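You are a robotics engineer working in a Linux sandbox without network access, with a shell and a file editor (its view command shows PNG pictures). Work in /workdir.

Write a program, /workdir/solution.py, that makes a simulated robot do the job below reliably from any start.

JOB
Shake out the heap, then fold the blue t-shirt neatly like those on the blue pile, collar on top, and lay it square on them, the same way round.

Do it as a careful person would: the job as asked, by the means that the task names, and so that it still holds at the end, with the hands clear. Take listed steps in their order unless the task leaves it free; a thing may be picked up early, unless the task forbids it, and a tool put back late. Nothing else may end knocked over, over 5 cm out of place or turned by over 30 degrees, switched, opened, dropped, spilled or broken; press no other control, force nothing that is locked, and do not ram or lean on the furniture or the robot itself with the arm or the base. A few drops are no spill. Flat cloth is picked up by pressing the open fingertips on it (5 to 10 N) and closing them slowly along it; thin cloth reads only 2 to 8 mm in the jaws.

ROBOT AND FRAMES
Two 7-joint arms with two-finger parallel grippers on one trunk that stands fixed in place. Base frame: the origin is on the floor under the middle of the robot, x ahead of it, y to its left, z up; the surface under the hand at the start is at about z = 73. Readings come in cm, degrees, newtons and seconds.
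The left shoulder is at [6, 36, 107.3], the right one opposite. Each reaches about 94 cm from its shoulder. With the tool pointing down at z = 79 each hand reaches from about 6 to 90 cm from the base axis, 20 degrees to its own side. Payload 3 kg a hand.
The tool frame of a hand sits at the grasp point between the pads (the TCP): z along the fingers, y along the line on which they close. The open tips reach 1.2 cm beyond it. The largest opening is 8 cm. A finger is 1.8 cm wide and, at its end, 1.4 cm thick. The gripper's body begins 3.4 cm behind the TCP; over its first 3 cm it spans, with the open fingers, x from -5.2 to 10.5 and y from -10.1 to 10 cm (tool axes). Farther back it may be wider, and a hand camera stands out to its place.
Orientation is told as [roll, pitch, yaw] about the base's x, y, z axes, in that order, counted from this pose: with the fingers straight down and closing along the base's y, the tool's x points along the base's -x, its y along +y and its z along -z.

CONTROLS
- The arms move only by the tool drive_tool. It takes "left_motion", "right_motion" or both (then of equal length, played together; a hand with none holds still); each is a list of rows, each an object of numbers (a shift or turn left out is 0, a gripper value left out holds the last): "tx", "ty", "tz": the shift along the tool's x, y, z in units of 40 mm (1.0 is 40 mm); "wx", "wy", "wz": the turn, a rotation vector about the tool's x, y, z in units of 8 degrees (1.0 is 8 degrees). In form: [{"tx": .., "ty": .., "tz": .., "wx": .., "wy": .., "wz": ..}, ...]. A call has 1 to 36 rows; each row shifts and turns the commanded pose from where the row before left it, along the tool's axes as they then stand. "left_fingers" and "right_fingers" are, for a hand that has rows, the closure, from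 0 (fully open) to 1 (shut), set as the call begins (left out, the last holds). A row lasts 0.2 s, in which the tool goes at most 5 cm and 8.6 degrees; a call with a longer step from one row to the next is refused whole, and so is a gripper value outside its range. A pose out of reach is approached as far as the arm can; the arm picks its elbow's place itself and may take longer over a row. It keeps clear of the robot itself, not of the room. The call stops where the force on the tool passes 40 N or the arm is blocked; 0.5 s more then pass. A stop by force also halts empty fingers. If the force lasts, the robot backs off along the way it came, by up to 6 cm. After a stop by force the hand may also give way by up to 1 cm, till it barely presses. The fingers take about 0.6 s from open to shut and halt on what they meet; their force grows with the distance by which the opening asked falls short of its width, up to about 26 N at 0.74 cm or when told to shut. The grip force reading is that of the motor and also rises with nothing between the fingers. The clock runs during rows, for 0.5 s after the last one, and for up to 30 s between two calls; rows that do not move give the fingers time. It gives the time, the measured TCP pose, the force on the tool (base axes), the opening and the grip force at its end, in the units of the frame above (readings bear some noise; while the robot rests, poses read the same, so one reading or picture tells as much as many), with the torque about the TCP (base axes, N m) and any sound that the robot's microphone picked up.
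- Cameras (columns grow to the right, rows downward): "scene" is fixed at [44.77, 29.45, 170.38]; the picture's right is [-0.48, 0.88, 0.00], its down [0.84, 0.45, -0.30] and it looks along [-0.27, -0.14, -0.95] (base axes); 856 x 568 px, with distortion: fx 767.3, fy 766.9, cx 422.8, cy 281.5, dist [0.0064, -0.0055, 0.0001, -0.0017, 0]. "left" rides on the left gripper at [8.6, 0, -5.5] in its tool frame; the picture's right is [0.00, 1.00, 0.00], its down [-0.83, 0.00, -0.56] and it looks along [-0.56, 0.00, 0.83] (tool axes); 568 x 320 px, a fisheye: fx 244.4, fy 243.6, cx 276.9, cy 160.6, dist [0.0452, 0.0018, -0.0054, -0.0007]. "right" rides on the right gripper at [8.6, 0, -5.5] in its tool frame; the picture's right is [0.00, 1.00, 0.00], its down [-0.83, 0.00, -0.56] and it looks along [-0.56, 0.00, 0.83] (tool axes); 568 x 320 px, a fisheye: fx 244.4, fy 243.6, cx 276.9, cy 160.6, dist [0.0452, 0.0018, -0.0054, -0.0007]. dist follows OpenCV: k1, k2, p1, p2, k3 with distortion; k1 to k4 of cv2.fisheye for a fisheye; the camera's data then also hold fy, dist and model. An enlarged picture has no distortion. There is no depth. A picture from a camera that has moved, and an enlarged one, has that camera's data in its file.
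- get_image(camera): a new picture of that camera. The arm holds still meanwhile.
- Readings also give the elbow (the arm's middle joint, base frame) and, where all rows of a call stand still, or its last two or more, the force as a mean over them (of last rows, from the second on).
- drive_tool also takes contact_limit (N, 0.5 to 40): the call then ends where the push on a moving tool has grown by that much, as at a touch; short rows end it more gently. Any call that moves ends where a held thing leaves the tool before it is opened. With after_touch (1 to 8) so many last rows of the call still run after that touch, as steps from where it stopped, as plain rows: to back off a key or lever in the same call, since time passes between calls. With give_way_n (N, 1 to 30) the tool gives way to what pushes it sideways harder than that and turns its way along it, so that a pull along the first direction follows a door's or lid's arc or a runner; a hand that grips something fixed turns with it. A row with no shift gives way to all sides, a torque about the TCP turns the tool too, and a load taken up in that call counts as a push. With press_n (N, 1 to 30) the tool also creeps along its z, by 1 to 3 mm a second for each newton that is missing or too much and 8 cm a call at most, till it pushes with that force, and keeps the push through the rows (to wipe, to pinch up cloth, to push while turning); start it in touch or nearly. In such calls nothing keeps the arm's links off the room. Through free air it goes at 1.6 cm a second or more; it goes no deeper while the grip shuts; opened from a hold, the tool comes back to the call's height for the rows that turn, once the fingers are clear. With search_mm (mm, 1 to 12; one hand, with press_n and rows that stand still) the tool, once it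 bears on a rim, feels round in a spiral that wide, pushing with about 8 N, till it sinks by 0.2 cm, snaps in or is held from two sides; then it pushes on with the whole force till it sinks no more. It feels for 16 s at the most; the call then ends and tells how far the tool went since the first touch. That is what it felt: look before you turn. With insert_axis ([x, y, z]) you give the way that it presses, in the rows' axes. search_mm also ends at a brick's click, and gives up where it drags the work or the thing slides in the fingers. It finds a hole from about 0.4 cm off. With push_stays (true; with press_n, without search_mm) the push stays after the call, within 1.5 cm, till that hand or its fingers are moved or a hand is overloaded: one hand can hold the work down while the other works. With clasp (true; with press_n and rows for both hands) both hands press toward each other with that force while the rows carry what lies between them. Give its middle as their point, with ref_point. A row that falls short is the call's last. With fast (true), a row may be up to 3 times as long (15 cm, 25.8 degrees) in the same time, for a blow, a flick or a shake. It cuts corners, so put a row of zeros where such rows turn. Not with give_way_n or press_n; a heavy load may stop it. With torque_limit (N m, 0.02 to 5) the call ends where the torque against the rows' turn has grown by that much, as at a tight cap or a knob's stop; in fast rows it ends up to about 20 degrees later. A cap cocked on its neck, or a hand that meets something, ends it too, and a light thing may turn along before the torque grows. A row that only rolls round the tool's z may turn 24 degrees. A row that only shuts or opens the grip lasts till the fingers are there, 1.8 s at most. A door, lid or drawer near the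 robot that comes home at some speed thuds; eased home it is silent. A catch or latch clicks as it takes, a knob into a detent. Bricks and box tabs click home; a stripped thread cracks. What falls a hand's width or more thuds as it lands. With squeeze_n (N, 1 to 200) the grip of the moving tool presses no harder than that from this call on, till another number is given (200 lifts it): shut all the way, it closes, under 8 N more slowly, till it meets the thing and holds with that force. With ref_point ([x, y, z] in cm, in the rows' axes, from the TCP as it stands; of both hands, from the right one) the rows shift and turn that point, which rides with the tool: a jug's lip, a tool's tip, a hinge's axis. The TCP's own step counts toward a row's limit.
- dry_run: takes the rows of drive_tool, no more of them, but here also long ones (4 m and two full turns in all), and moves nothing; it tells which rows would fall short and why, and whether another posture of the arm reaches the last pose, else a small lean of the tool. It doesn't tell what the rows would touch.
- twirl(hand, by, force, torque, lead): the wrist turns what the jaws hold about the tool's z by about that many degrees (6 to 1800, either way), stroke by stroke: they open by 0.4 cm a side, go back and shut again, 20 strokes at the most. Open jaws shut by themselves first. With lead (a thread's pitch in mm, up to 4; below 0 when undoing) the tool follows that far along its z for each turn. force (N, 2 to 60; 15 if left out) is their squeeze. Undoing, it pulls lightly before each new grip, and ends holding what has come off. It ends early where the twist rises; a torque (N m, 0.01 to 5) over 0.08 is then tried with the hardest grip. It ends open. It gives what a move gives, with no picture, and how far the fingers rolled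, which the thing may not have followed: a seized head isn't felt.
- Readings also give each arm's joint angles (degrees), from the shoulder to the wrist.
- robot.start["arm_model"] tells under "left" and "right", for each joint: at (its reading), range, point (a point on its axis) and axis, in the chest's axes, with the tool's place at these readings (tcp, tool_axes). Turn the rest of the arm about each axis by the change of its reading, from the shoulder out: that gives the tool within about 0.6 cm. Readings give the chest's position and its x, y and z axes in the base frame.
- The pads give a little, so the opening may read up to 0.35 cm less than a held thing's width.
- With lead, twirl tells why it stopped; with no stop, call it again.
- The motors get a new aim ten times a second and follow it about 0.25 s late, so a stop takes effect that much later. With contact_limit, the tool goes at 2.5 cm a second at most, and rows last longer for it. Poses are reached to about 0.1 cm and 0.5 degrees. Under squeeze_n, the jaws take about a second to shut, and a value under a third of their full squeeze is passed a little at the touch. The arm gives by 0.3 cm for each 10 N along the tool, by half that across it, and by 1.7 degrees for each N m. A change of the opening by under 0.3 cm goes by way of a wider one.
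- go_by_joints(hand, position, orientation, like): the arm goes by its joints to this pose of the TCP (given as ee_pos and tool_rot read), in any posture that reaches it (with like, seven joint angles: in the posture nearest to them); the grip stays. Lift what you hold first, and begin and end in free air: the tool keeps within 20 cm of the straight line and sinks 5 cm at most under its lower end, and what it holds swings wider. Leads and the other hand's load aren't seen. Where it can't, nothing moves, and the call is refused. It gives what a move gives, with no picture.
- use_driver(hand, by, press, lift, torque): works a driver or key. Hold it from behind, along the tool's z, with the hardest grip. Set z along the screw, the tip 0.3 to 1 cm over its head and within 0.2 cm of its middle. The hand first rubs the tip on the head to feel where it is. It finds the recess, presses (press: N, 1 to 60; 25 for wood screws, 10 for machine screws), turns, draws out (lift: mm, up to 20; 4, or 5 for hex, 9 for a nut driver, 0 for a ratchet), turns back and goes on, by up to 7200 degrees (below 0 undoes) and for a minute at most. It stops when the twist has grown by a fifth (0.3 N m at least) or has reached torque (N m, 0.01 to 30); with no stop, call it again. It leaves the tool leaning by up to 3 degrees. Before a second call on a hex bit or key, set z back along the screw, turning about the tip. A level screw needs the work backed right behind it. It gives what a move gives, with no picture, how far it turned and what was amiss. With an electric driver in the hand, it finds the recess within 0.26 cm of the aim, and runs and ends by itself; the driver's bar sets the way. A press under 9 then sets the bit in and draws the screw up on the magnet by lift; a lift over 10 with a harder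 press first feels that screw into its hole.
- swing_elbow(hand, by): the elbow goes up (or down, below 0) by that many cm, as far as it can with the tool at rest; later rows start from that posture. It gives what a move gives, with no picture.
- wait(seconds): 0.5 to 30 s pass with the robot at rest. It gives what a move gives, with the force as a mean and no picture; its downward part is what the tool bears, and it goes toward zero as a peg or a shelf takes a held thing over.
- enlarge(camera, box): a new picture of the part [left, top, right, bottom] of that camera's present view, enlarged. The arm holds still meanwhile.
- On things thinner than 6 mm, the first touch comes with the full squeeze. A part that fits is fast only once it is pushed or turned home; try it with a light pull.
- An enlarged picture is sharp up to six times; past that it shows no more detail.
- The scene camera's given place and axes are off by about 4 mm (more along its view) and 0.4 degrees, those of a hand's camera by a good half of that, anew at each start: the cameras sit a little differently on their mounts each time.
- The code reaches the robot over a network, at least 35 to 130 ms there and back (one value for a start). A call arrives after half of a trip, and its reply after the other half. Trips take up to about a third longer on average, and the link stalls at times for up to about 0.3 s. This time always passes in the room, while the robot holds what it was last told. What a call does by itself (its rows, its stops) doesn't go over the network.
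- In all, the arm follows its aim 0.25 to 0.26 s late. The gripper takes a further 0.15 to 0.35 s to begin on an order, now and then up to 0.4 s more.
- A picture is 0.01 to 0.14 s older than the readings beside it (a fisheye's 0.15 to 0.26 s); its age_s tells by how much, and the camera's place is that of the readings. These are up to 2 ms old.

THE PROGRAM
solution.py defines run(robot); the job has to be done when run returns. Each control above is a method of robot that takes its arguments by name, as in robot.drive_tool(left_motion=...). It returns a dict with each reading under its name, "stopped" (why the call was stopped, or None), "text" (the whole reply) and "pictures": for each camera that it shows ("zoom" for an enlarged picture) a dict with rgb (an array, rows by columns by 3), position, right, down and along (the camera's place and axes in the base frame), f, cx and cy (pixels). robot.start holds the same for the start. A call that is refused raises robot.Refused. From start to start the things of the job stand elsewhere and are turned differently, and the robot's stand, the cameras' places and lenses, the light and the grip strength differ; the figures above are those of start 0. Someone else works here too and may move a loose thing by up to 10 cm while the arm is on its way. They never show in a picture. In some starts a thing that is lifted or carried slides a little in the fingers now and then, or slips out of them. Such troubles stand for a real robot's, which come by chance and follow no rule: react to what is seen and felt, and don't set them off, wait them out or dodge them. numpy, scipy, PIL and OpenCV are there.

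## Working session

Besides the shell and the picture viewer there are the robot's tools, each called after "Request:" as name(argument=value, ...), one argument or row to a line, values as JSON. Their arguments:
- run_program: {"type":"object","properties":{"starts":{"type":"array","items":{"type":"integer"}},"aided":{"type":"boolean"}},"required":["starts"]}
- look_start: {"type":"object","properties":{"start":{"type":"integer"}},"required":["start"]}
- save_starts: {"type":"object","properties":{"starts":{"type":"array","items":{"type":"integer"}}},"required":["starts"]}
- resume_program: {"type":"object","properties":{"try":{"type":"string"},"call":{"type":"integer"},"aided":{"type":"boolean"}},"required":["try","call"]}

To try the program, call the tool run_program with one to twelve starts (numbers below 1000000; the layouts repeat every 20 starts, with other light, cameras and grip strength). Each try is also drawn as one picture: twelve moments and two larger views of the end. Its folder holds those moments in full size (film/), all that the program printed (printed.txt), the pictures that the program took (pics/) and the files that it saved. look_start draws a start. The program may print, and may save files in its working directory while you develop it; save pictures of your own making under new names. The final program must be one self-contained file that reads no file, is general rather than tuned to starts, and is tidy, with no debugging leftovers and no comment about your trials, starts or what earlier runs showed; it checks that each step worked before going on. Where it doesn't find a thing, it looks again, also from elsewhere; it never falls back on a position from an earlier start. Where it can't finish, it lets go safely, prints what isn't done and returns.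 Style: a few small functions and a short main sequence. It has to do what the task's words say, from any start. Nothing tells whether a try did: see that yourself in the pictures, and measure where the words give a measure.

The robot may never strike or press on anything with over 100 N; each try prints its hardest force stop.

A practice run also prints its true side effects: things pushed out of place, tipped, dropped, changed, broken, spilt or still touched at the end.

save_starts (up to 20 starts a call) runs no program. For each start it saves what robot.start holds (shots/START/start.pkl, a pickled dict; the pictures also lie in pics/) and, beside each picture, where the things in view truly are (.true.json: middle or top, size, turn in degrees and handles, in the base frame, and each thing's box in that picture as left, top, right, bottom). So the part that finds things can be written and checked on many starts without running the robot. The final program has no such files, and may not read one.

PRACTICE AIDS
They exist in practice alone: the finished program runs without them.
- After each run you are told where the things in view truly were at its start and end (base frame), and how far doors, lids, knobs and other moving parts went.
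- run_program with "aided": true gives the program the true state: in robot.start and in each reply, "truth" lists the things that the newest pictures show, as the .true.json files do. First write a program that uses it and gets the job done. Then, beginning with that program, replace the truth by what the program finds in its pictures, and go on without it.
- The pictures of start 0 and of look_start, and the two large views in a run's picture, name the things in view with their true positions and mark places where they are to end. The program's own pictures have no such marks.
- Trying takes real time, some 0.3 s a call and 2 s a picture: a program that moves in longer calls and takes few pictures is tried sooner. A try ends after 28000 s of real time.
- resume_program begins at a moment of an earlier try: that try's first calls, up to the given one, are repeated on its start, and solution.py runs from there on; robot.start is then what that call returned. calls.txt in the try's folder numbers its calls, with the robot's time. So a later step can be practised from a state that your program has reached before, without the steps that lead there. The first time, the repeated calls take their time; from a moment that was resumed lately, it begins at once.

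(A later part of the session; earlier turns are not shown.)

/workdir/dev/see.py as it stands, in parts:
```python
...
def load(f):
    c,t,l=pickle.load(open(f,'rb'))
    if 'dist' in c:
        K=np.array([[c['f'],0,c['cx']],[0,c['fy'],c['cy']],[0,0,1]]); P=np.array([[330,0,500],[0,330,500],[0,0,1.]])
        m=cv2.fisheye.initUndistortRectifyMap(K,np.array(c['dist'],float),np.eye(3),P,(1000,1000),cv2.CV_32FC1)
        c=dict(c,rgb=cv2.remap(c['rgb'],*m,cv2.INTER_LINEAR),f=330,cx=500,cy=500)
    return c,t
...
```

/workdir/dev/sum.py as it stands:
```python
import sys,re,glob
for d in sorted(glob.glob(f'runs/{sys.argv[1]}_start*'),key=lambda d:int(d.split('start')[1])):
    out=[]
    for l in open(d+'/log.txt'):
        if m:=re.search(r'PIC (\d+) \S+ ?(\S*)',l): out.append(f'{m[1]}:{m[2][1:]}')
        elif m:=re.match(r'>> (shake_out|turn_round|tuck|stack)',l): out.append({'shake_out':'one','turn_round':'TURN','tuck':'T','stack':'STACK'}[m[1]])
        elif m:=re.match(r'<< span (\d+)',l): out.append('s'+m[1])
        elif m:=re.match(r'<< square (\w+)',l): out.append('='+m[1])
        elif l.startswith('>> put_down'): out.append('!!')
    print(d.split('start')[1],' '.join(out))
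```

Request:
run_program(
  starts=[64,65,66,67,68,69,70,71,72,73,74,75],
  aided=true,
)

```text
start 64: the program ran to its end; ended at 377 s after 177 calls; force stops 0; side effects: none; picture: runs/028_start64/film.png
truly, at the start (base frame, cm): blue t-shirt middle [35.0, 26.0, 76.5], its own corners (two of the hem, then the upper outer ends) [[34.3, 21.8, 73.1], [32.3, 26.9, 73.2], [34.3, 37.0, 73.2], [40.7, 22.2, 73.1]], the middle of its top edge [34.8, 28.0, 79.5], 18% lying open; folded blue t-shirt middle [54.0, -2.8, 76.1], turned -88.0 degrees; folded blue t-shirt middle [55.0, -2.3, 74.0], turned -91.0 degrees; brass hasp pin middle [48.1, 67.0, 73.9], turned -90.0 degrees
truly, at the end (base frame, cm): blue t-shirt middle [39.8, 37.8, 74.2], its own corners (two of the hem, then the upper outer ends) [[43.1, 28.4, 75.4], [30.3, 18.1, 73.2], [55.6, 24.4, 73.5], [30.4, 59.9, 74.5]], the middle of its top edge [49.7, 49.2, 73.2], 59% lying open; folded blue t-shirt middle [54.0, -2.8, 76.1], turned -88.0 degrees; folded blue t-shirt middle [55.0, -2.3, 74.0], turned -91.0 degrees
truly, parts that move: cedar case lid turns from 0 (shut) to 100 (open) degrees: 100 at the start, 100 to 100 on the way, 100 at the end

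start 65: the program ran to its end; ended at 327 s after 161 calls; force stops 0; side effects: none; picture: runs/028_start65/film.png
truly, at the start (base frame, cm): blue t-shirt middle [34.6, 25.3, 76.3], its own corners (two of the hem, then the upper outer ends) [[42.6, 26.2, 73.1], [35.5, 25.1, 73.1], [29.8, 35.2, 73.1], [40.2, 18.1, 73.1]], the middle of its top edge [26.1, 27.7, 73.5], 20% lying open; folded blue t-shirt middle [43.6, -0.3, 76.1], turned -70.0 degrees; folded blue t-shirt middle [44.5, 0.6, 74.0], turned -73.0 degrees; brass hasp pin middle [48.1, 67.0, 73.9], turned -90.0 degrees
truly, at the end (base frame, cm): blue t-shirt middle [50.2, 26.9, 73.7], its own corners (two of the hem, then the upper outer ends) [[27.9, 33.1, 73.2], [27.9, 23.9, 73.1], [62.4, 29.0, 73.1], [61.2, 22.7, 73.5]], the middle of its top edge [69.3, 26.5, 73.2], 56% lying open; folded blue t-shirt middle [43.6, -0.3, 76.1], turned -70.0 degrees; folded blue t-shirt middle [44.5, 0.6, 74.0], turned -73.0 degrees
truly, parts that move: cedar case lid turns from 0 (shut) to 100 (open) degrees: 100 at the start, 100 to 100 on the way, 100 at the end

start 66: the program ran to its end; ended at 381 s after 181 calls; force stops 0; side effects: none; picture: runs/028_start66/film.png
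truly, at the start (base frame, cm): blue t-shirt middle [35.0, 26.0, 76.5], its own corners (two of the hem, then the upper outer ends) [[34.3, 21.8, 73.1], [32.3, 26.9, 73.2], [34.3, 37.0, 73.2], [40.7, 22.2, 73.1]], the middle of its top edge [34.8, 28.0, 79.5], 18% lying open; folded blue t-shirt middle [52.0, -1.6, 76.1], turned -64.0 degrees; folded blue t-shirt middle [52.7, -1.0, 74.0], turned -67.0 degrees; brass hasp pin middle [48.1, 67.0, 73.9], turned -90.0 degrees; cedar flag case middle [46.0, 81.8, 75.5], turned -90.0 degrees
truly, at the end (base frame, cm): blue t-shirt middle [44.8, 37.0, 73.4], its own corners (two of the hem, then the upper outer ends) [[31.0, 54.6, 75.2], [27.3, 24.8, 74.6], [53.2, 13.8, 73.8], [58.9, 59.0, 73.7]], the middle of its top edge [63.7, 33.9, 73.2], 88% lying open; folded blue t-shirt middle [52.0, -1.6, 76.1], turned -64.0 degrees; folded blue t-shirt middle [52.7, -1.0, 74.0], turned -67.0 degrees
truly, parts that move: cedar case lid turns from 0 (shut) to 100 (open) degrees: 100 at the start, 100 to 100 on the way, 100 at the end

start 67: the program ran to its end; ended at 361 s after 170 calls; force stops 0; side effects: none; picture: runs/028_start67/film.png
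truly, at the start (base frame, cm): blue t-shirt middle [34.6, 25.3, 76.3], its own corners (two of the hem, then the upper outer ends) [[42.6, 26.2, 73.1], [35.5, 25.1, 73.1], [29.8, 35.2, 73.1], [40.2, 18.1, 73.1]], the middle of its top edge [26.1, 27.7, 73.5], 20% lying open; folded blue t-shirt middle [41.2, 0.3, 76.1], turned -102.0 degrees; brass hasp pin middle [48.1, 67.0, 73.9], turned -90.0 degrees; folded blue t-shirt middle [42.2, 0.1, 74.0], turned -104.0 degrees; cedar flag case middle [46.0, 81.8, 75.5], turned -90.0 degrees; cedar case lid middle [45.9, 99.4, 91.3], turned to 100.0 degrees (shut 0.0, open 100.0)
truly, at the end (base frame, cm): blue t-shirt middle [38.6, 38.7, 73.8], its own corners (two of the hem, then the upper outer ends) [[56.2, 19.8, 73.2], [58.9, 50.0, 73.2], [30.0, 58.5, 76.5], [27.6, 17.8, 74.2]], the middle of its top edge [39.1, 40.6, 73.8], 67% lying open; folded blue t-shirt middle [41.2, 0.3, 76.1], turned -102.0 degrees; folded blue t-shirt middle [42.2, 0.1, 74.0], turned -104.0 degrees
truly, parts that move: cedar case lid turns from 0 (shut) to 100 (open) degrees: 100 at the start, 100 to 100 on the way, 100 at the end

start 68: the program ran to its end; ended at 215 s after 104 calls; force stops 0; side effects: none; picture: runs/028_start68/film.png
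truly, at the start (base frame, cm): blue t-shirt middle [35.0, 28.1, 76.5], its own corners (two of the hem, then the upper outer ends) [[35.7, 32.2, 73.1], [37.6, 27.1, 73.2], [35.7, 17.0, 73.2], [29.2, 31.9, 73.1]], the middle of its top edge [35.2, 26.0, 79.5], 18% lying open; folded blue t-shirt middle [42.3, 2.3, 76.1], turned -75.0 degrees; folded blue t-shirt middle [43.3, 3.6, 74.0], turned -77.0 degrees; brass hasp pin middle [48.1, 67.0, 73.9], turned -90.0 degrees
truly, at the end (base frame, cm): blue t-shirt middle [42.1, 3.9, 78.4], its own corners (two of the hem, then the upper outer ends) [[49.6, 12.0, 77.3], [51.9, 0.9, 78.6], [45.4, 5.1, 77.7], [49.8, 5.6, 78.1]], the middle of its top edge [52.8, 5.4, 77.3], 30% lying open; folded blue t-shirt middle [42.3, 2.3, 76.1], turned -75.0 degrees; folded blue t-shirt middle [43.2, 3.5, 74.0], turned -77.0 degrees
truly, parts that move: cedar case lid turns from 0 (shut) to 100 (open) degrees: 100 at the start, 100 to 100 on the way, 100 at the end

start 69: the program ran to its end; ended at 269 s after 125 calls; force stops 0; side effects: none; picture: runs/028_start69/film.png
truly, at the start (base frame, cm): blue t-shirt middle [35.0, 28.0, 76.5], its own corners (two of the hem, then the upper outer ends) [[35.7, 32.2, 73.1], [37.7, 27.1, 73.2], [35.7, 17.0, 73.2], [29.3, 31.8, 73.1]], the middle of its top edge [35.2, 26.0, 79.5], 18% lying open; folded blue t-shirt middle [45.6, 2.1, 76.1], turned -71.0 degrees; folded blue t-shirt middle [46.5, 3.1, 74.0], turned -74.0 degrees; brass hasp pin middle [48.1, 67.0, 73.9], turned -90.0 degrees
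truly, at the end (base frame, cm): blue t-shirt middle [44.6, 2.4, 78.2], its own corners (two of the hem, then the upper outer ends) [[51.9, 13.1, 76.1], [54.0, -2.8, 78.4], [52.0, -2.5, 78.9], [50.1, 2.1, 78.4]], the middle of its top edge [55.1, 7.5, 77.3], 33% lying open; folded blue t-shirt middle [45.1, 1.4, 76.1], turned -74.0 degrees; folded blue t-shirt middle [46.0, 2.7, 74.0], turned -76.0 degrees
truly, parts that move: cedar case lid turns from 0 (shut) to 100 (open) degrees: 100 at the start, 100 to 100 on the way, 100 at the end

start 70: the program ran to its end; ended at 341 s after 169 calls; force stops 0; side effects: none; picture: runs/028_start70/film.png
truly, at the start (base frame, cm): blue t-shirt middle [34.6, 25.4, 76.3], its own corners (two of the hem, then the upper outer ends) [[42.6, 26.2, 73.1], [35.4, 25.1, 73.1], [29.8, 35.2, 73.1], [40.2, 18.1, 73.1]], the middle of its top edge [26.1, 27.7, 73.5], 20% lying open; folded blue t-shirt middle [45.8, 2.1, 76.1], turned -85.0 degrees; folded blue t-shirt middle [47.0, 2.8, 74.0], turned -88.0 degrees; brass hasp pin middle [48.1, 67.0, 73.9], turned -90.0 degrees
truly, at the end (base frame, cm): blue t-shirt middle [48.6, 36.4, 73.4], its own corners (two of the hem, then the upper outer ends) [[28.3, 54.2, 74.2], [24.7, 23.5, 74.3], [58.4, 13.9, 73.8], [64.3, 52.3, 74.4]], the middle of its top edge [67.8, 34.6, 73.2], 94% lying open; folded blue t-shirt middle [45.2, 0.9, 76.1], turned -91.0 degrees; folded blue t-shirt middle [46.5, 1.9, 74.0], turned -91.0 degrees
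truly, parts that move: cedar case lid turns from 0 (shut) to 100 (open) degrees: 100 at the start, 100 to 100 on the way, 100 at the end

start 71: the program ran to its end; ended at 371 s after 169 calls; force stops 0; side effects: none; picture: runs/028_start71/film.png
truly, at the start (base frame, cm): blue t-shirt middle [34.6, 25.3, 76.3], its own corners (two of the hem, then the upper outer ends) [[42.6, 26.2, 73.1], [35.5, 25.1, 73.1], [29.8, 35.2, 73.1], [40.2, 18.1, 73.1]], the middle of its top edge [26.1, 27.7, 73.5], 20% lying open; folded blue t-shirt middle [46.5, -3.7, 76.1], turned -97.0 degrees; folded blue t-shirt middle [47.5, -4.0, 74.0], turned -99.0 degrees; brass hasp pin middle [48.1, 67.0, 73.9], turned -90.0 degrees
truly, at the end (base frame, cm): blue t-shirt middle [37.3, 38.1, 73.6], its own corners (two of the hem, then the upper outer ends) [[58.4, 49.0, 73.2], [53.7, 20.0, 73.5], [29.4, 16.6, 73.8], [31.2, 57.9, 76.4]], the middle of its top edge [39.8, 40.1, 73.6], 68% lying open; folded blue t-shirt middle [46.5, -3.7, 76.1], turned -97.0 degrees; folded blue t-shirt middle [47.5, -4.0, 74.0], turned -99.0 degrees
truly, parts that move: cedar case lid turns from 0 (shut) to 100 (open) degrees: 100 at the start, 100 to 100 on the way, 100 at the end

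start 72: the program ran to its end; ended at 231 s after 113 calls; force stops 0; side effects: none; picture: runs/028_start72/film.png
truly, at the start (base frame, cm): blue t-shirt middle [35.4, 28.7, 76.3], its own corners (two of the hem, then the upper outer ends) [[27.4, 27.8, 73.1], [34.5, 28.9, 73.1], [40.2, 18.8, 73.1], [29.8, 35.9, 73.1]], the middle of its top edge [43.9, 26.3, 73.5], 19% lying open; folded blue t-shirt middle [50.6, 1.2, 76.1], turned -88.0 degrees; folded blue t-shirt middle [51.6, 1.7, 74.0], turned -90.0 degrees; brass hasp pin middle [48.1, 67.0, 73.9], turned -90.0 degrees; blue star banner middle [82.9, 24.8, 75.1], its own corners [[81.7, 33.5, 73.1], [74.0, 24.7, 73.9], [91.1, 19.5, 73.1], [81.6, 32.8, 74.2]], 25% lying open
truly, at the end (base frame, cm): blue t-shirt middle [50.5, 2.5, 78.4], its own corners (two of the hem, then the upper outer ends) [[59.8, 10.9, 77.3], [58.3, -6.2, 79.3], [53.9, 2.0, 77.6], [56.6, 4.7, 78.5]], the middle of its top edge [61.2, 3.0, 77.3], 31% lying open; folded blue t-shirt middle [50.6, 1.3, 76.1], turned -88.0 degrees; folded blue t-shirt middle [51.6, 1.7, 74.0], turned -90.0 degrees
truly, parts that move: cedar case lid turns from 0 (shut) to 100 (open) degrees: 100 at the start, 100 to 100 on the way, 100 at the end

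start 73: the program ran to its end; ended at 378 s after 184 calls; force stops 0; side effects: none; picture: runs/028_start73/film.png
truly, at the start (base frame, cm): blue t-shirt middle [35.4, 28.7, 76.3], its own corners (two of the hem, then the upper outer ends) [[27.4, 27.8, 73.1], [34.5, 28.9, 73.1], [40.2, 18.8, 73.1], [29.8, 35.9, 73.1]], the middle of its top edge [43.9, 26.3, 73.5], 19% lying open; folded blue t-shirt middle [47.9, 1.9, 76.1], turned -97.0 degrees; folded blue t-shirt middle [48.8, 1.5, 74.0], turned -100.0 degrees; brass hasp pin middle [48.1, 67.0, 73.9], turned -90.0 degrees
truly, at the end (base frame, cm): blue t-shirt middle [39.7, 37.7, 73.7], its own corners (two of the hem, then the upper outer ends) [[59.7, 48.5, 73.2], [54.4, 21.0, 73.2], [27.4, 16.5, 73.6], [32.4, 61.0, 75.2]], the middle of its top edge [42.0, 37.9, 73.6], 66% lying open; folded blue t-shirt middle [47.9, 1.9, 76.1], turned -97.0 degrees; folded blue t-shirt middle [48.8, 1.5, 74.0], turned -100.0 degrees
truly, parts that move: cedar case lid turns from 0 (shut) to 100 (open) degrees: 100 at the start, 100 to 100 on the way, 100 at the end

start 74: the program ran to its end; ended at 265 s after 121 calls; force stops 0; side effects: none; picture: runs/028_start74/film.png
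truly, at the start (base frame, cm): blue t-shirt middle [35.0, 28.0, 76.5], its own corners (two of the hem, then the upper outer ends) [[35.7, 32.2, 73.1], [37.7, 27.1, 73.2], [35.7, 17.0, 73.2], [29.3, 31.8, 73.1]], the middle of its top edge [35.2, 26.0, 79.5], 18% lying open; folded blue t-shirt middle [51.4, 0.5, 76.1], turned -87.0 degrees; folded blue t-shirt middle [52.5, 1.1, 74.0], turned -90.0 degrees; brass hasp pin middle [48.1, 67.0, 73.9], turned -90.0 degrees
truly, at the end (base frame, cm): blue t-shirt middle [51.4, 1.0, 78.4], its own corners (two of the hem, then the upper outer ends) [[62.2, 7.8, 77.3], [59.3, -6.0, 79.1], [55.4, 0.3, 78.5], [56.1, 1.5, 77.8]], the middle of its top edge [61.2, 1.3, 77.7], 31% lying open; folded blue t-shirt middle [51.1, 0.4, 76.1], turned -88.0 degrees; folded blue t-shirt middle [52.1, 0.9, 74.0], turned -91.0 degrees
truly, parts that move: cedar case lid turns from 0 (shut) to 100 (open) degrees: 100 at the start, 100 to 100 on the way, 100 at the end

start 75: the program ran to its end; ended at 376 s after 182 calls; force stops 0; side effects: none; picture: runs/028_start75/film.png
truly, at the start (base frame, cm): blue t-shirt middle [35.0, 26.0, 76.5], its own corners (two of the hem, then the upper outer ends) [[34.3, 21.8, 73.1], [32.3, 26.9, 73.2], [34.3, 37.0, 73.2], [40.7, 22.2, 73.1]], the middle of its top edge [34.8, 28.0, 79.5], 18% lying open; folded blue t-shirt middle [40.8, -0.3, 76.1], turned -97.0 degrees; folded blue t-shirt middle [41.8, -0.7, 74.0], turned -100.0 degrees; brass hasp pin middle [48.1, 67.0, 73.9], turned -90.0 degrees
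truly, at the end (base frame, cm): blue t-shirt middle [48.6, 28.7, 73.5], its own corners (two of the hem, then the upper outer ends) [[31.8, 41.4, 74.2], [30.9, 18.0, 73.1], [59.7, 30.1, 73.9], [58.9, 50.4, 74.1]], the middle of its top edge [68.1, 26.2, 73.2], 72% lying open; folded blue t-shirt middle [40.8, -0.3, 76.1], turned -97.0 degrees; folded blue t-shirt middle [41.8, -0.7, 74.0], turned -100.0 degrees
truly, parts that move: cedar case lid turns from 0 (shut) to 100 (open) degrees: 100 at the start, 100 to 100 on the way, 100 at the end
```

```bash
cd /workdir; python dev/sum.py 028; grep -h -A30 '>> stack' runs/028_start{68,69,72,74}/log.txt | cut -c1-260
```

```text
64 1:.18 one 2:.39 s50 3:.55 s48 4:.65 s27 5:.84 s29 TURN 6:.55 s29 7:.89 T 8:.77 T 9:.5 s44 10:.52 s40 11:.71 s46 12:.59
65 1:.2 one 2:.4 s49 3:.69 s48 4:.63 s28 5:.81 s42 6:.71 s28 7:.82 s44 8:.68 s28 9:.86 T 10:.75 T 11:.56
66 1:.18 one 2:.39 s49 3:.52 s46 4:.66 s27 5:.87 s28 TURN 6:.57 s30 7:.9 T 8:.76 s34 9:.76 s27 10:.83 s44 11:.66 s29 12:.88
67 1:.2 one 2:.42 s41 3:.68 s34 4:.9 s52 5:.58 s48 6:.6 s27 7:.69 s50 8:.54 s44 9:.66 s29 10:.87 s44 11:.67
68 1:.18 one 2:.4 s45 3:.65 s28 TURN 4:.57 s30 5:.94 T 6:.75 T 7:.53 STACK 8:.3 =False
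69 1:.18 one 2:.42 s47 3:.71 s26 TURN 4:.54 s28 5:.9 T 6:.8 T 7:.76 T 8:.56 STACK 9:.33 =False
70 1:.2 one 2:.39 s41 3:.68 s36 4:.91 s27 5:.84 s41 6:.7 s28 7:.83 s42 8:.68 s30 9:.86 s44 10:.7 s29 11:.94
71 1:.2 one 2:.4 s45 3:.67 s37 4:.87 s28 5:.83 T 6:.76 s32 7:.69 s25 8:.71 s45 9:.67 s27 10:.81 s43 11:.68
72 1:.19 one 2:.37 s46 3:.69 s28 TURN 4:.51 s27 5:.88 T 6:.73 T 7:.53 STACK 8:.31 =False
73 1:.19 one 2:.39 s46 3:.7 s25 TURN 4:.42 s27 5:.83 s37 6:.74 s28 7:.83 s49 8:.56 s46 9:.67 s27 10:.85 s48 11:.63 s46 12:.66
74 1:.18 one 2:.51 s48 3:.65 s35 4:.84 s28 TURN 5:.53 s28 6:.86 T 7:.75 T 8:.54 STACK 9:.31 =False
75 1:.18 one 2:.35 s48 3:.68 s49 4:.62 s26 5:.81 s47 6:.63 s28 7:.88 s46 8:.65 s28 9:.89 s30 TURN 10:.61 s30 11:.92 T 12:.72
>> stack (1.4, 7.5, 5.0)
>> pinch {'l': [49.4, 36.2, -92.8], 'r': [48.6, 20.0, 87.2]}
#93 [pinch<stack] 1298r 189.8s |l [49.0,36.0,75.1] [0,0,-93] F[-0.6,-0.5,0.2] w7.52 |r [48.5,19.7,75.2] [0,0,87] F[-0.5,0.2,0.5] w7.5
#94 [pinch<stack] 1309r 191.0s |l [48.9,36.0,74.9] [0,0,-93] F[-0.1,0.7,3.2] w7.52 |r [48.6,19.7,74.6] [0,0,87] F[0.3,0.3,1.3] w7.5
#95 [pinch<stack] 1343r 193.6s |l [49.0,35.9,74.8] [0,0,-93] F[-0.4,0.1,4.1] w0.68 |r [48.5,19.8,74.6] [0,0,87] F[-0.2,-1.3,5.4] w0.63
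<< pinched {'l': 0.68, 'r': 0.63}
#96 [stack] 1390r 197.2s |l [51.8,14.2,99.4] [0,0,-74] F[0.6,-0.8,-0.1] w0.68 |r [55.9,-2.0,99.1] [0,0,106] F[-0.1,1.4,-1.0] w0.54
#97 [stack] 1458r 200.4s |l [32.6,8.2,79.4] [28,0,-74] F[1.1,0.5,2.2] w0.69 |r [37.2,-7.3,79.3] [-28,0,107] F[0.6,0.9,0.3] w0.51
#98 [release<stack] 1495r 202.3s |l [32.5,8.1,79.3] [28,0,-74] F[-0.7,0.1,0.0] w2.2 |r [37.2,-7.3,79.2] [-28,0,107] F[-0.3,-0.3,2.9] w2.19
#99 [release<stack] 1509r 203.3s |l [28.6,7.1,79.4] [28,0,-74] F[0.1,-0.3,0.2] w2.2 |r [33.5,-8.6,79.3] [-28,0,107] F[0.0,-1.2,0.3] w2.19
#100 [release<stack] 1523r 205.1s |l [28.7,6.9,90.6] [28,0,-73] F[-0.1,0.2,0.0] w2.2 |r [33.2,-8.7,89.6] [-28,0,107] F[0.2,0.5,0.1] w2.19 right hand out of reach, approached as far as the arm can: row 3 (row 3: joint 1 at its end (1 is at the shoulder); short 
#104 [look] PIC 8 214.8s 0.3 80.7
>> lies_square 
<< square False
--
>> stack (1.0, 6.0, 7.0)
>> pinch {'l': [49.2, 35.8, -90.8], 'r': [48.9, 18.4, 89.2]}
#106 [pinch<stack] 1552r 218.1s |l [48.8,35.9,75.1] [0,0,-91] F[0.5,-0.2,0.9] w6.01 |r [49.1,18.6,74.9] [0,0,89] F[-0.8,0.0,-0.2] w5.99
#107 [pinch<stack] 1565r 219.2s |l [48.8,35.8,74.7] [0,0,-91] F[-0.6,-1.1,4.9] w5.99 |r [49.1,18.6,74.5] [0,0,89] F[-1.1,-1.2,7.2] w5.99
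#108 [pinch<stack] 1650r 224.8s |l [48.8,35.8,74.7] [0,0,-91] F[-0.9,0.2,8.2] w0.74 |r [49.2,18.7,74.5] [0,0,89] F[0.3,-0.7,6.0] w0.38
#109 [pinch<stack] 1677r 226.9s |r [49.1,18.7,74.6] [0,0,89] F[0.1,0.7,0.4] w5.98
#110 [pinch<stack] 1694r 228.2s |r [48.8,18.3,74.6] [0,0,89] F[0.2,0.3,0.2] w6.03
#111 [pinch<stack] 1707r 229.4s |r [48.9,18.4,74.5] [0,0,89] F[-0.1,-1.8,8.7] w6.03
#112 [pinch<stack] 1776r 234.9s |r [48.9,18.5,74.5] [0,0,89] F[-1.2,-1.1,7.7] w0.48
#113 [pinch<stack] 1841r 241.1s |r [48.9,18.5,74.5] [0,0,89] F[0.6,-0.3,1.0] w6.02
#114 [pinch<stack] 1862r 243.1s |r [48.8,18.1,74.6] [0,0,89] F[0.8,0.3,0.9] w6.07
#115 [pinch<stack] 1874r 244.3s |r [48.9,18.2,74.4] [0,0,89] F[-1.7,-2.7,10.5] w6.03
#116 [pinch<stack] 1931r 249.9s |r [48.9,18.3,74.4] [0,0,89] F[-1.1,-0.7,10.0] w0.44
<< pinched {'l': 0.74, 'r': 0.44}
#117 [stack] 1962r 252.7s |l [53.6,14.6,98.8] [0,0,-70] F[0.8,1.2,0.0] w0.7 |r [59.6,-2.2,98.5] [0,0,110] F[0.0,0.4,-0.5] w0.43
#118 [stack] 2005r 255.6s |l [34.4,7.6,79.2] [28,0,-70] F[2.5,1.0,3.8] w0.7 |r [40.4,-8.9,79.0] [-27,0,110] F[-0.7,-1.7,3.8] w0.43
#119 [release<stack] 2025r 256.8s |l [34.4,7.6,79.0] [28,0,-70] F[0.0,-0.6,0.1] w2.23 |r [40.4,-8.9,79.0] [-28,0,110] F[2.0,0.2,4.8] w2.2
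#120 [release<stack] 2037r 257.7s |l [30.6,6.3,79.1] [28,0,-70] F[-0.1,0.4,-0.5] w2.24 |r [36.8,-10.2,79.0] [-28,0,110] F[-0.6,0.3,-0.1] w2.24
#121 [release<stack] 2049r 259.4s |l [30.6,6.0,94.2] [28,0,-70] F[0.0,-0.6,0.0] w2.23 |r [36.7,-10.2,90.4] [-28,0,110] F[0.4,-0.9,-0.4] w2.24 right hand out of reach, approached as far as the arm can: row 4 (row 4: joint 1 at its end (1 is at the shoulder); sh
#125 [look] PIC 9 269.3s 0.33 80.4
>> lies_square 
<< square False
--
>> stack (0.6, 4.5, 5.0)
>> pinch {'l': [49.4, 36.4, -93.4], 'r': [48.4, 19.4, 86.6]}
#94 [pinch<stack] 1413r 188.9s |l [49.2,36.4,75.1] [0,0,-93] F[-0.8,0.4,0.2] w4.53 |r [48.1,19.4,75.0] [1,0,87] F[0.3,-0.2,1.1] w4.5
#95 [pinch<stack] 1423r 190.1s |l [49.2,36.4,74.8] [0,0,-93] F[0.6,0.6,2.4] w4.53 |r [48.1,19.5,74.7] [0,0,87] F[-0.8,-0.4,4.6] w4.5
#96 [pinch<stack] 1494r 195.6s |l [49.2,36.4,74.7] [0,0,-93] F[0.6,-1.1,4.8] w0.75 |r [48.2,19.5,74.6] [0,0,87] F[-0.1,-0.2,4.1] w0.41
#97 [pinch<stack] 1532r 197.8s |r [48.2,19.5,74.7] [0,0,87] F[0.4,-1.0,2.2] w4.46
#98 [pinch<stack] 1546r 198.9s |r [48.4,19.4,74.8] [1,0,86] F[-0.4,-0.4,-0.8] w4.45
#99 [pinch<stack] 1560r 200.1s |r [48.4,19.4,74.6] [0,0,86] F[-0.5,-1.5,5.9] w4.45
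#100 [pinch<stack] 1594r 202.4s |r [48.4,19.4,74.6] [0,0,87] F[-0.8,-0.3,7.7] w0.42
#101 [pinch<stack] 1618r 204.1s |r [48.4,19.5,74.7] [0,0,87] F[-0.3,-0.1,2.1] w4.46
#102 [pinch<stack] 1634r 205.4s |r [48.4,19.4,74.7] [0,0,87] F[-1.0,0.1,1.5] w4.46
#103 [pinch<stack] 1649r 206.5s |r [48.4,19.4,74.6] [0,0,87] F[-1.5,-0.4,7.8] w4.46
#104 [pinch<stack] 1684r 208.9s |r [48.5,19.5,74.6] [0,0,87] F[-0.9,-0.9,8.9] w0.44
<< pinched {'l': 0.75, 'r': 0.44}
#105 [stack] 1730r 212.8s |l [62.0,11.3,98.9] [0,0,-87] F[-0.4,-0.8,-0.3] w0.74 |r [62.8,-5.8,98.6] [0,0,93] F[0.0,0.9,-1.3] w0.43
#106 [stack] 1779r 215.9s |l [40.8,10.2,79.3] [28,0,-87] F[0.2,-0.2,1.3] w0.7 |r [41.6,-6.8,79.2] [-28,0,94] F[0.8,-1.0,2.1] w0.4
#107 [release<stack] 1801r 217.8s |l [40.7,10.1,79.3] [28,0,-87] F[0.1,0.3,0.7] w2.16 |r [41.7,-6.9,79.2] [-28,0,94] F[-0.7,-0.5,-0.2] w2.2
#108 [release<stack] 1813r 218.8s |l [36.8,9.9,79.3] [28,0,-87] F[0.4,0.8,0.8] w2.16 |r [37.9,-7.2,79.1] [-28,0,94] F[0.2,-0.2,0.3] w2.2
#109 [release<stack] 1818r 221.0s |l [37.0,9.8,94.2] [28,0,-87] F[0.9,-0.3,-0.1] w2.16 |r [37.7,-7.2,94.1] [-28,0,93] F[-0.3,-0.4,-0.1] w2.2
#113 [look] PIC 8 230.7s 0.31 80.5
>> lies_square 
<< square False
--
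>> stack (1.0, 6.0, 7.0)
>> pinch {'l': [47.4, 34.8, -86.4], 'r': [48.5, 17.2, 93.6]}
#110 [pinch<stack] 1593r 231.2s |l [47.6,34.8,75.1] [0,0,-87] F[-0.1,-0.3,0.1] w5.96 |r [48.5,17.4,75.3] [0,0,94] F[0.5,-0.4,-0.1] w5.99
#111 [pinch<stack] 1609r 232.4s |l [47.6,34.8,74.6] [0,0,-87] F[-2.0,0.5,5.0] w5.96 |r [48.5,17.3,74.7] [0,0,93] F[0.0,-0.6,4.2] w5.99
#112 [pinch<stack] 1681r 238.1s |l [47.6,34.8,74.6] [0,0,-86] F[-0.4,-0.5,7.1] w0.7 |r [48.6,17.4,74.6] [0,0,93] F[-1.3,-0.5,7.2] w0.62
<< pinched {'l': 0.7, 'r': 0.62}
#113 [stack] 1728r 242.1s |l [62.8,10.4,98.9] [0,0,-86] F[0.2,0.2,-0.5] w0.67 |r [64.0,-7.4,98.6] [0,0,94] F[-0.7,0.0,-0.1] w0.62
#114 [stack] 1773r 245.3s |l [42.5,9.0,79.3] [28,0,-86] F[0.5,0.8,1.8] w0.67 |r [43.6,-8.6,79.2] [-28,0,94] F[0.2,-1.1,2.2] w0.53
#115 [release<stack] 1833r 251.0s |l [42.5,9.0,79.2] [28,0,-86] F[0.7,-0.2,1.3] w2.23 |r [43.6,-8.6,79.0] [-28,0,94] F[-1.3,0.5,2.9] w2.24
#116 [release<stack] 1853r 252.8s |l [38.5,8.8,79.1] [28,0,-86] F[0.2,-0.6,-0.4] w2.23 |r [39.7,-9.0,78.9] [-28,0,94] F[-0.3,-0.5,-0.9] w2.21
#117 [release<stack] 1861r 254.9s |l [38.5,8.8,94.2] [28,0,-86] F[-0.6,-0.9,-0.1] w2.23 |r [39.7,-9.0,94.0] [-28,0,94] F[-0.8,-0.5,0.5] w2.21
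#121 [look] PIC 9 264.8s 0.31 80.8
>> lies_square 
<< square False
```

View /workdir/runs/028_start72/film.png

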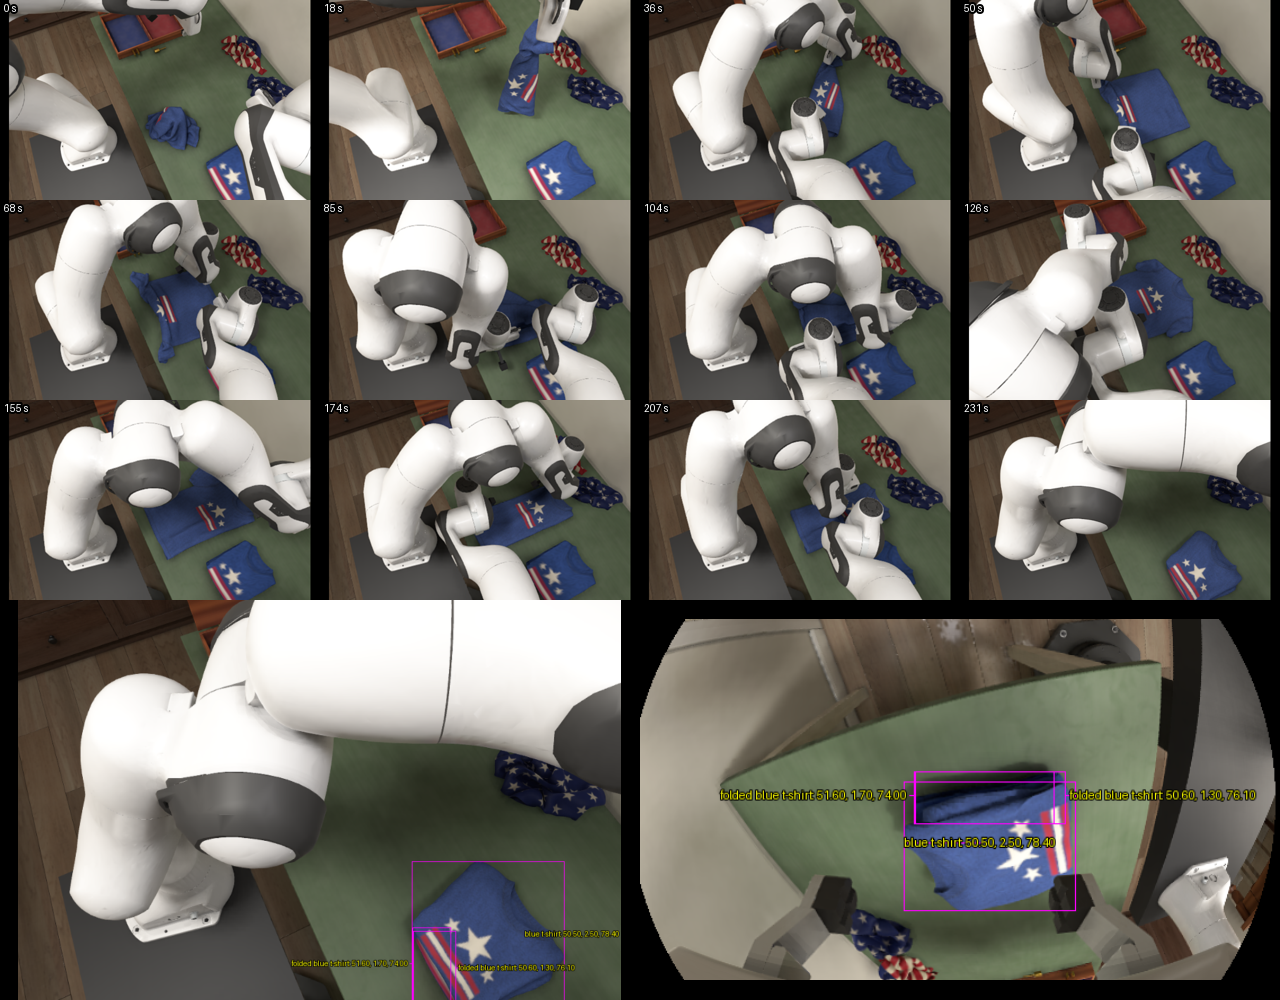

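```bash
cd /workdir; Y0=-20 python dev/see.py 4 1.05 runs/028_start68/p0{5,6,7,8}_left.pkl runs/028_start69/p0{6,7,8,9}_left.pkl runs/028_start72/p0{5,6,7,8}_left.pkl runs/028_start74/p0{6,7,8,9}_left.pkl
```

```text
(no output)
```

View /workdir/dev/t.png

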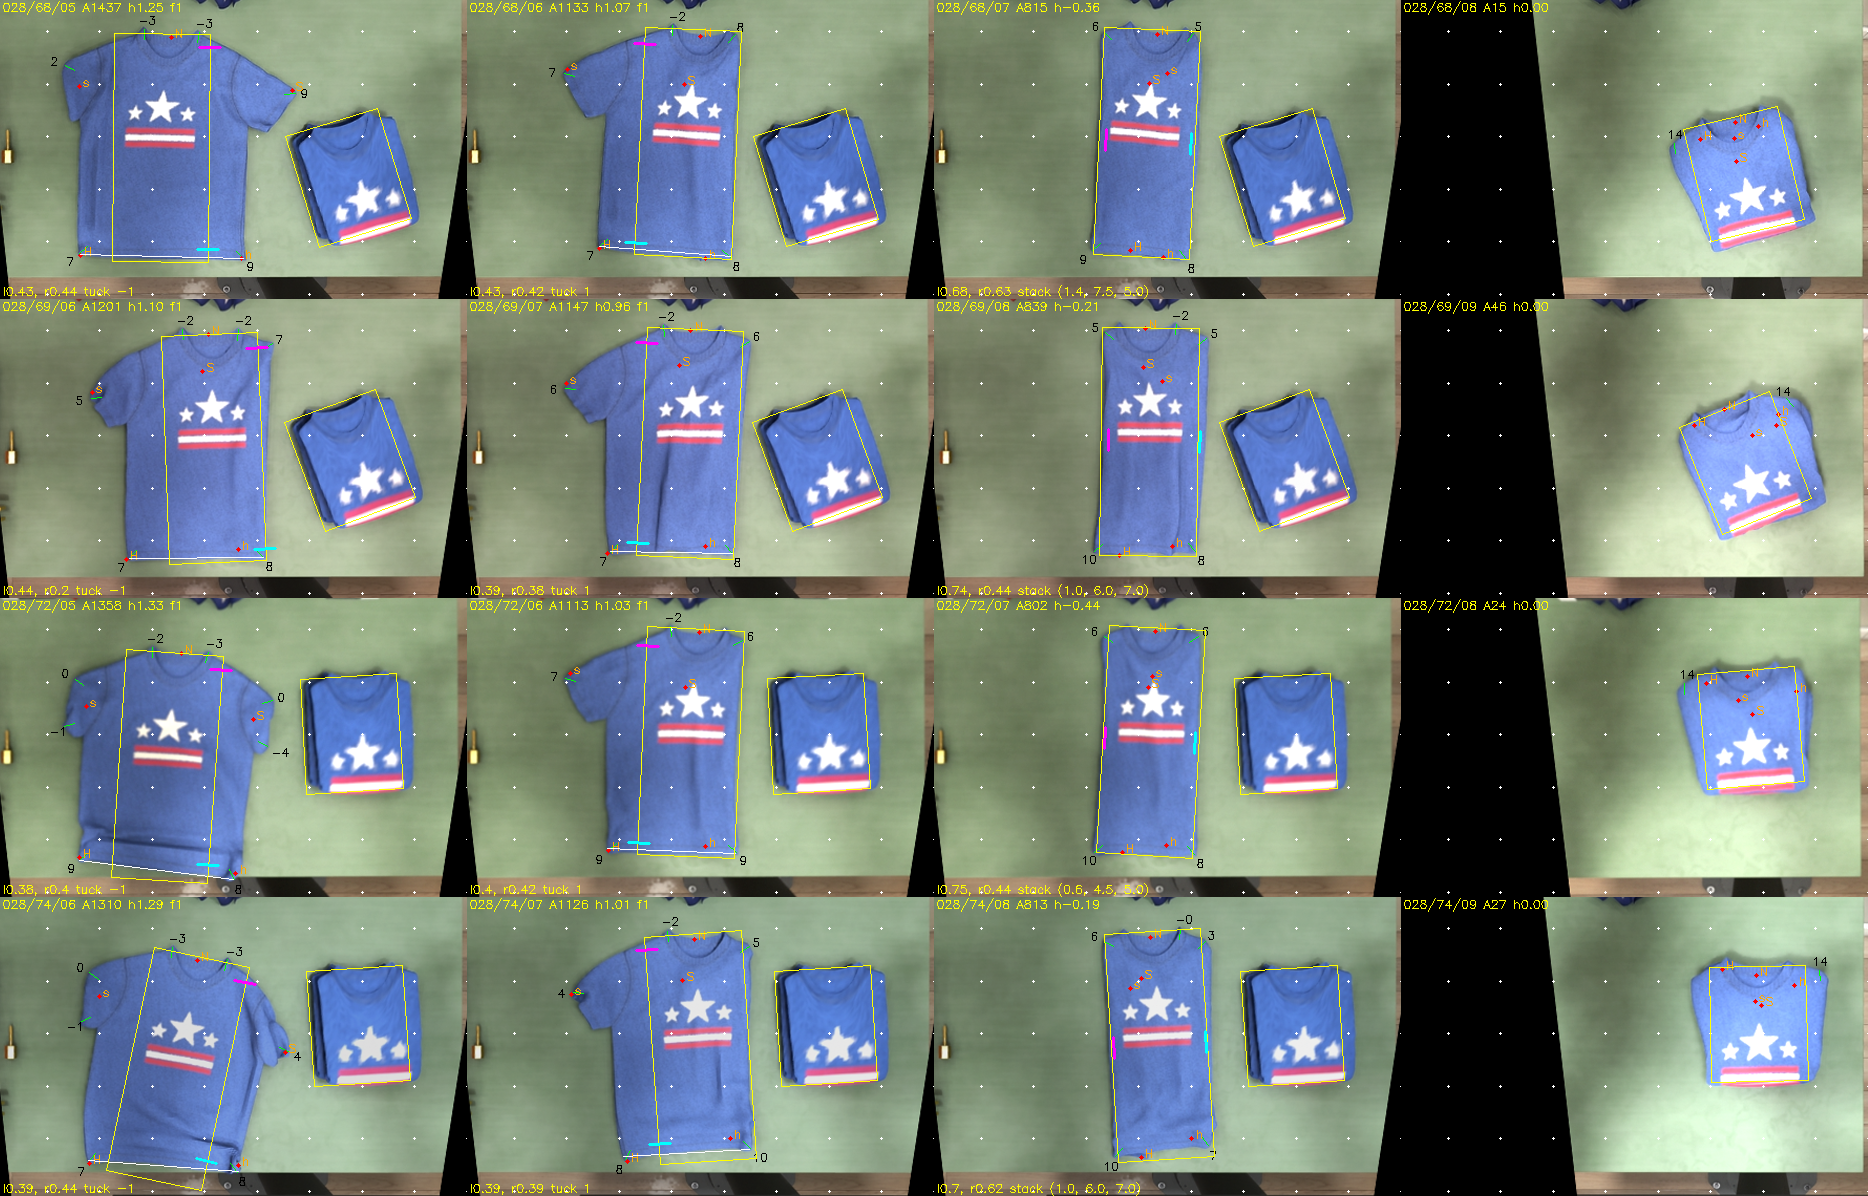

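```bash
cd /workdir; cat > dev/m1.py <<'E'
import sys,pickle; sys.path.insert(0,'dev')
from see import *
for f in sys.argv[1:]:
    c,t=load(f)
    for x in t:
        if 'shirt' in x['name']: print(f[5:20],{k:v for k,v in x.items() if k not in('box',)})
E
python dev/m1.py runs/028_start68/p0{7,8}_left.pkl runs/028_start74/p09_left.pkl; python dev/see.py 8 0.75 runs/028_start65/p{02,03,04,05,06,07,08,09}_left.pkl runs/028_start66/p{04,05,06,07,08,09,10,11}_left.pkl runs/028_start70/p{03,04,05,06,07,08,09,10}_left.pkl runs/028_start71/p{03,04,05,06,07,08,09,10}_left.pkl runs/028_start73/p{03,04,05,06,07,08,09,10}_left.pkl
```

```text
028_start68/p07 {'name': 'blue t-shirt', 'centre': [50.2, 28.5, 73.7], 'corners': [[26.7, 21.0, 73.2], [69.1, 19.8, 74.3], [69.2, 37.0, 73.2], [28.6, 39.0, 73.9]], 'top_z': 75.6, 'own_corners': [[28.4, 31.6, 73.2], [27.0, 25.4, 73.2], [60.1, 28.0, 73.1], [62.0, 24.6, 73.5]], 'lies_open': 0.53, 'neck': [69.5, 26.5, 73.2]}
028_start68/p07 {'name': 'folded blue t-shirt', 'centre': [42.3, 2.3, 76.1], 'size': [18.9, 22.9, 2.1], 'yaw': -75.0, 'tilt': 0, 'foot_top_z': [75.1, 77.2]}
028_start68/p07 {'name': 'folded blue t-shirt', 'centre': [43.3, 3.6, 74.0], 'size': [18.9, 22.9, 2.1], 'yaw': -77.0, 'tilt': 0, 'foot_top_z': [72.8, 75.2]}
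028_start68/p08 {'name': 'blue t-shirt', 'centre': [42.1, 3.9, 78.4], 'corners': [[30.0, 8.8, 78.8], [35.4, -8.7, 78.6], [54.4, -2.1, 78.7], [47.6, 17.0, 76.6]], 'top_z': 80.7, 'own_corners': [[49.6, 12.0, 77.3], [51.9, 0.9, 78.6], [45.4, 5.1, 77.7], [49.8, 5.6, 78.1]], 'lies_open': 0.3, 'neck': [52.8, 5.4, 77.3]}
028_start68/p08 {'name': 'folded blue t-shirt', 'centre': [42.3, 2.3, 76.1], 'size': [18.9, 22.9, 2.1], 'yaw': -75.0, 'tilt': 0, 'foot_top_z': [75.1, 77.2]}
028_start68/p08 {'name': 'folded blue t-shirt', 'centre': [43.2, 3.5, 74.0], 'size': [18.9, 22.9, 2.1], 'yaw': -77.0, 'tilt': 0, 'foot_top_z': [72.8, 75.2]}
028_start74/p09 {'name': 'blue t-shirt', 'centre': [51.4, 1.0, 78.4], 'corners': [[40.9, 10.1, 78.7], [41.3, -8.2, 77.9], [60.1, -9.6, 79.6], [61.2, 10.9, 76.1]], 'top_z': 80.8, 'own_corners': [[62.2, 7.8, 77.3], [59.3, -6.0, 79.1], [55.4, 0.3, 78.5], [56.1, 1.5, 77.8]], 'lies_open': 0.31, 'neck': [61.2, 1.3, 77.7]}
028_start74/p09 {'name': 'folded blue t-shirt', 'centre': [51.1, 0.4, 76.1], 'size': [18.9, 22.9, 2.1], 'yaw': -88.0, 'tilt': 0, 'foot_top_z': [75.1, 77.2]}
028_start74/p09 {'name': 'folded blue t-shirt', 'centre': [52.1, 0.9, 74.0], 'size': [18.9, 22.9, 2.1], 'yaw': -91.0, 'tilt': 0, 'foot_top_z': [72.8, 75.2]}
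```

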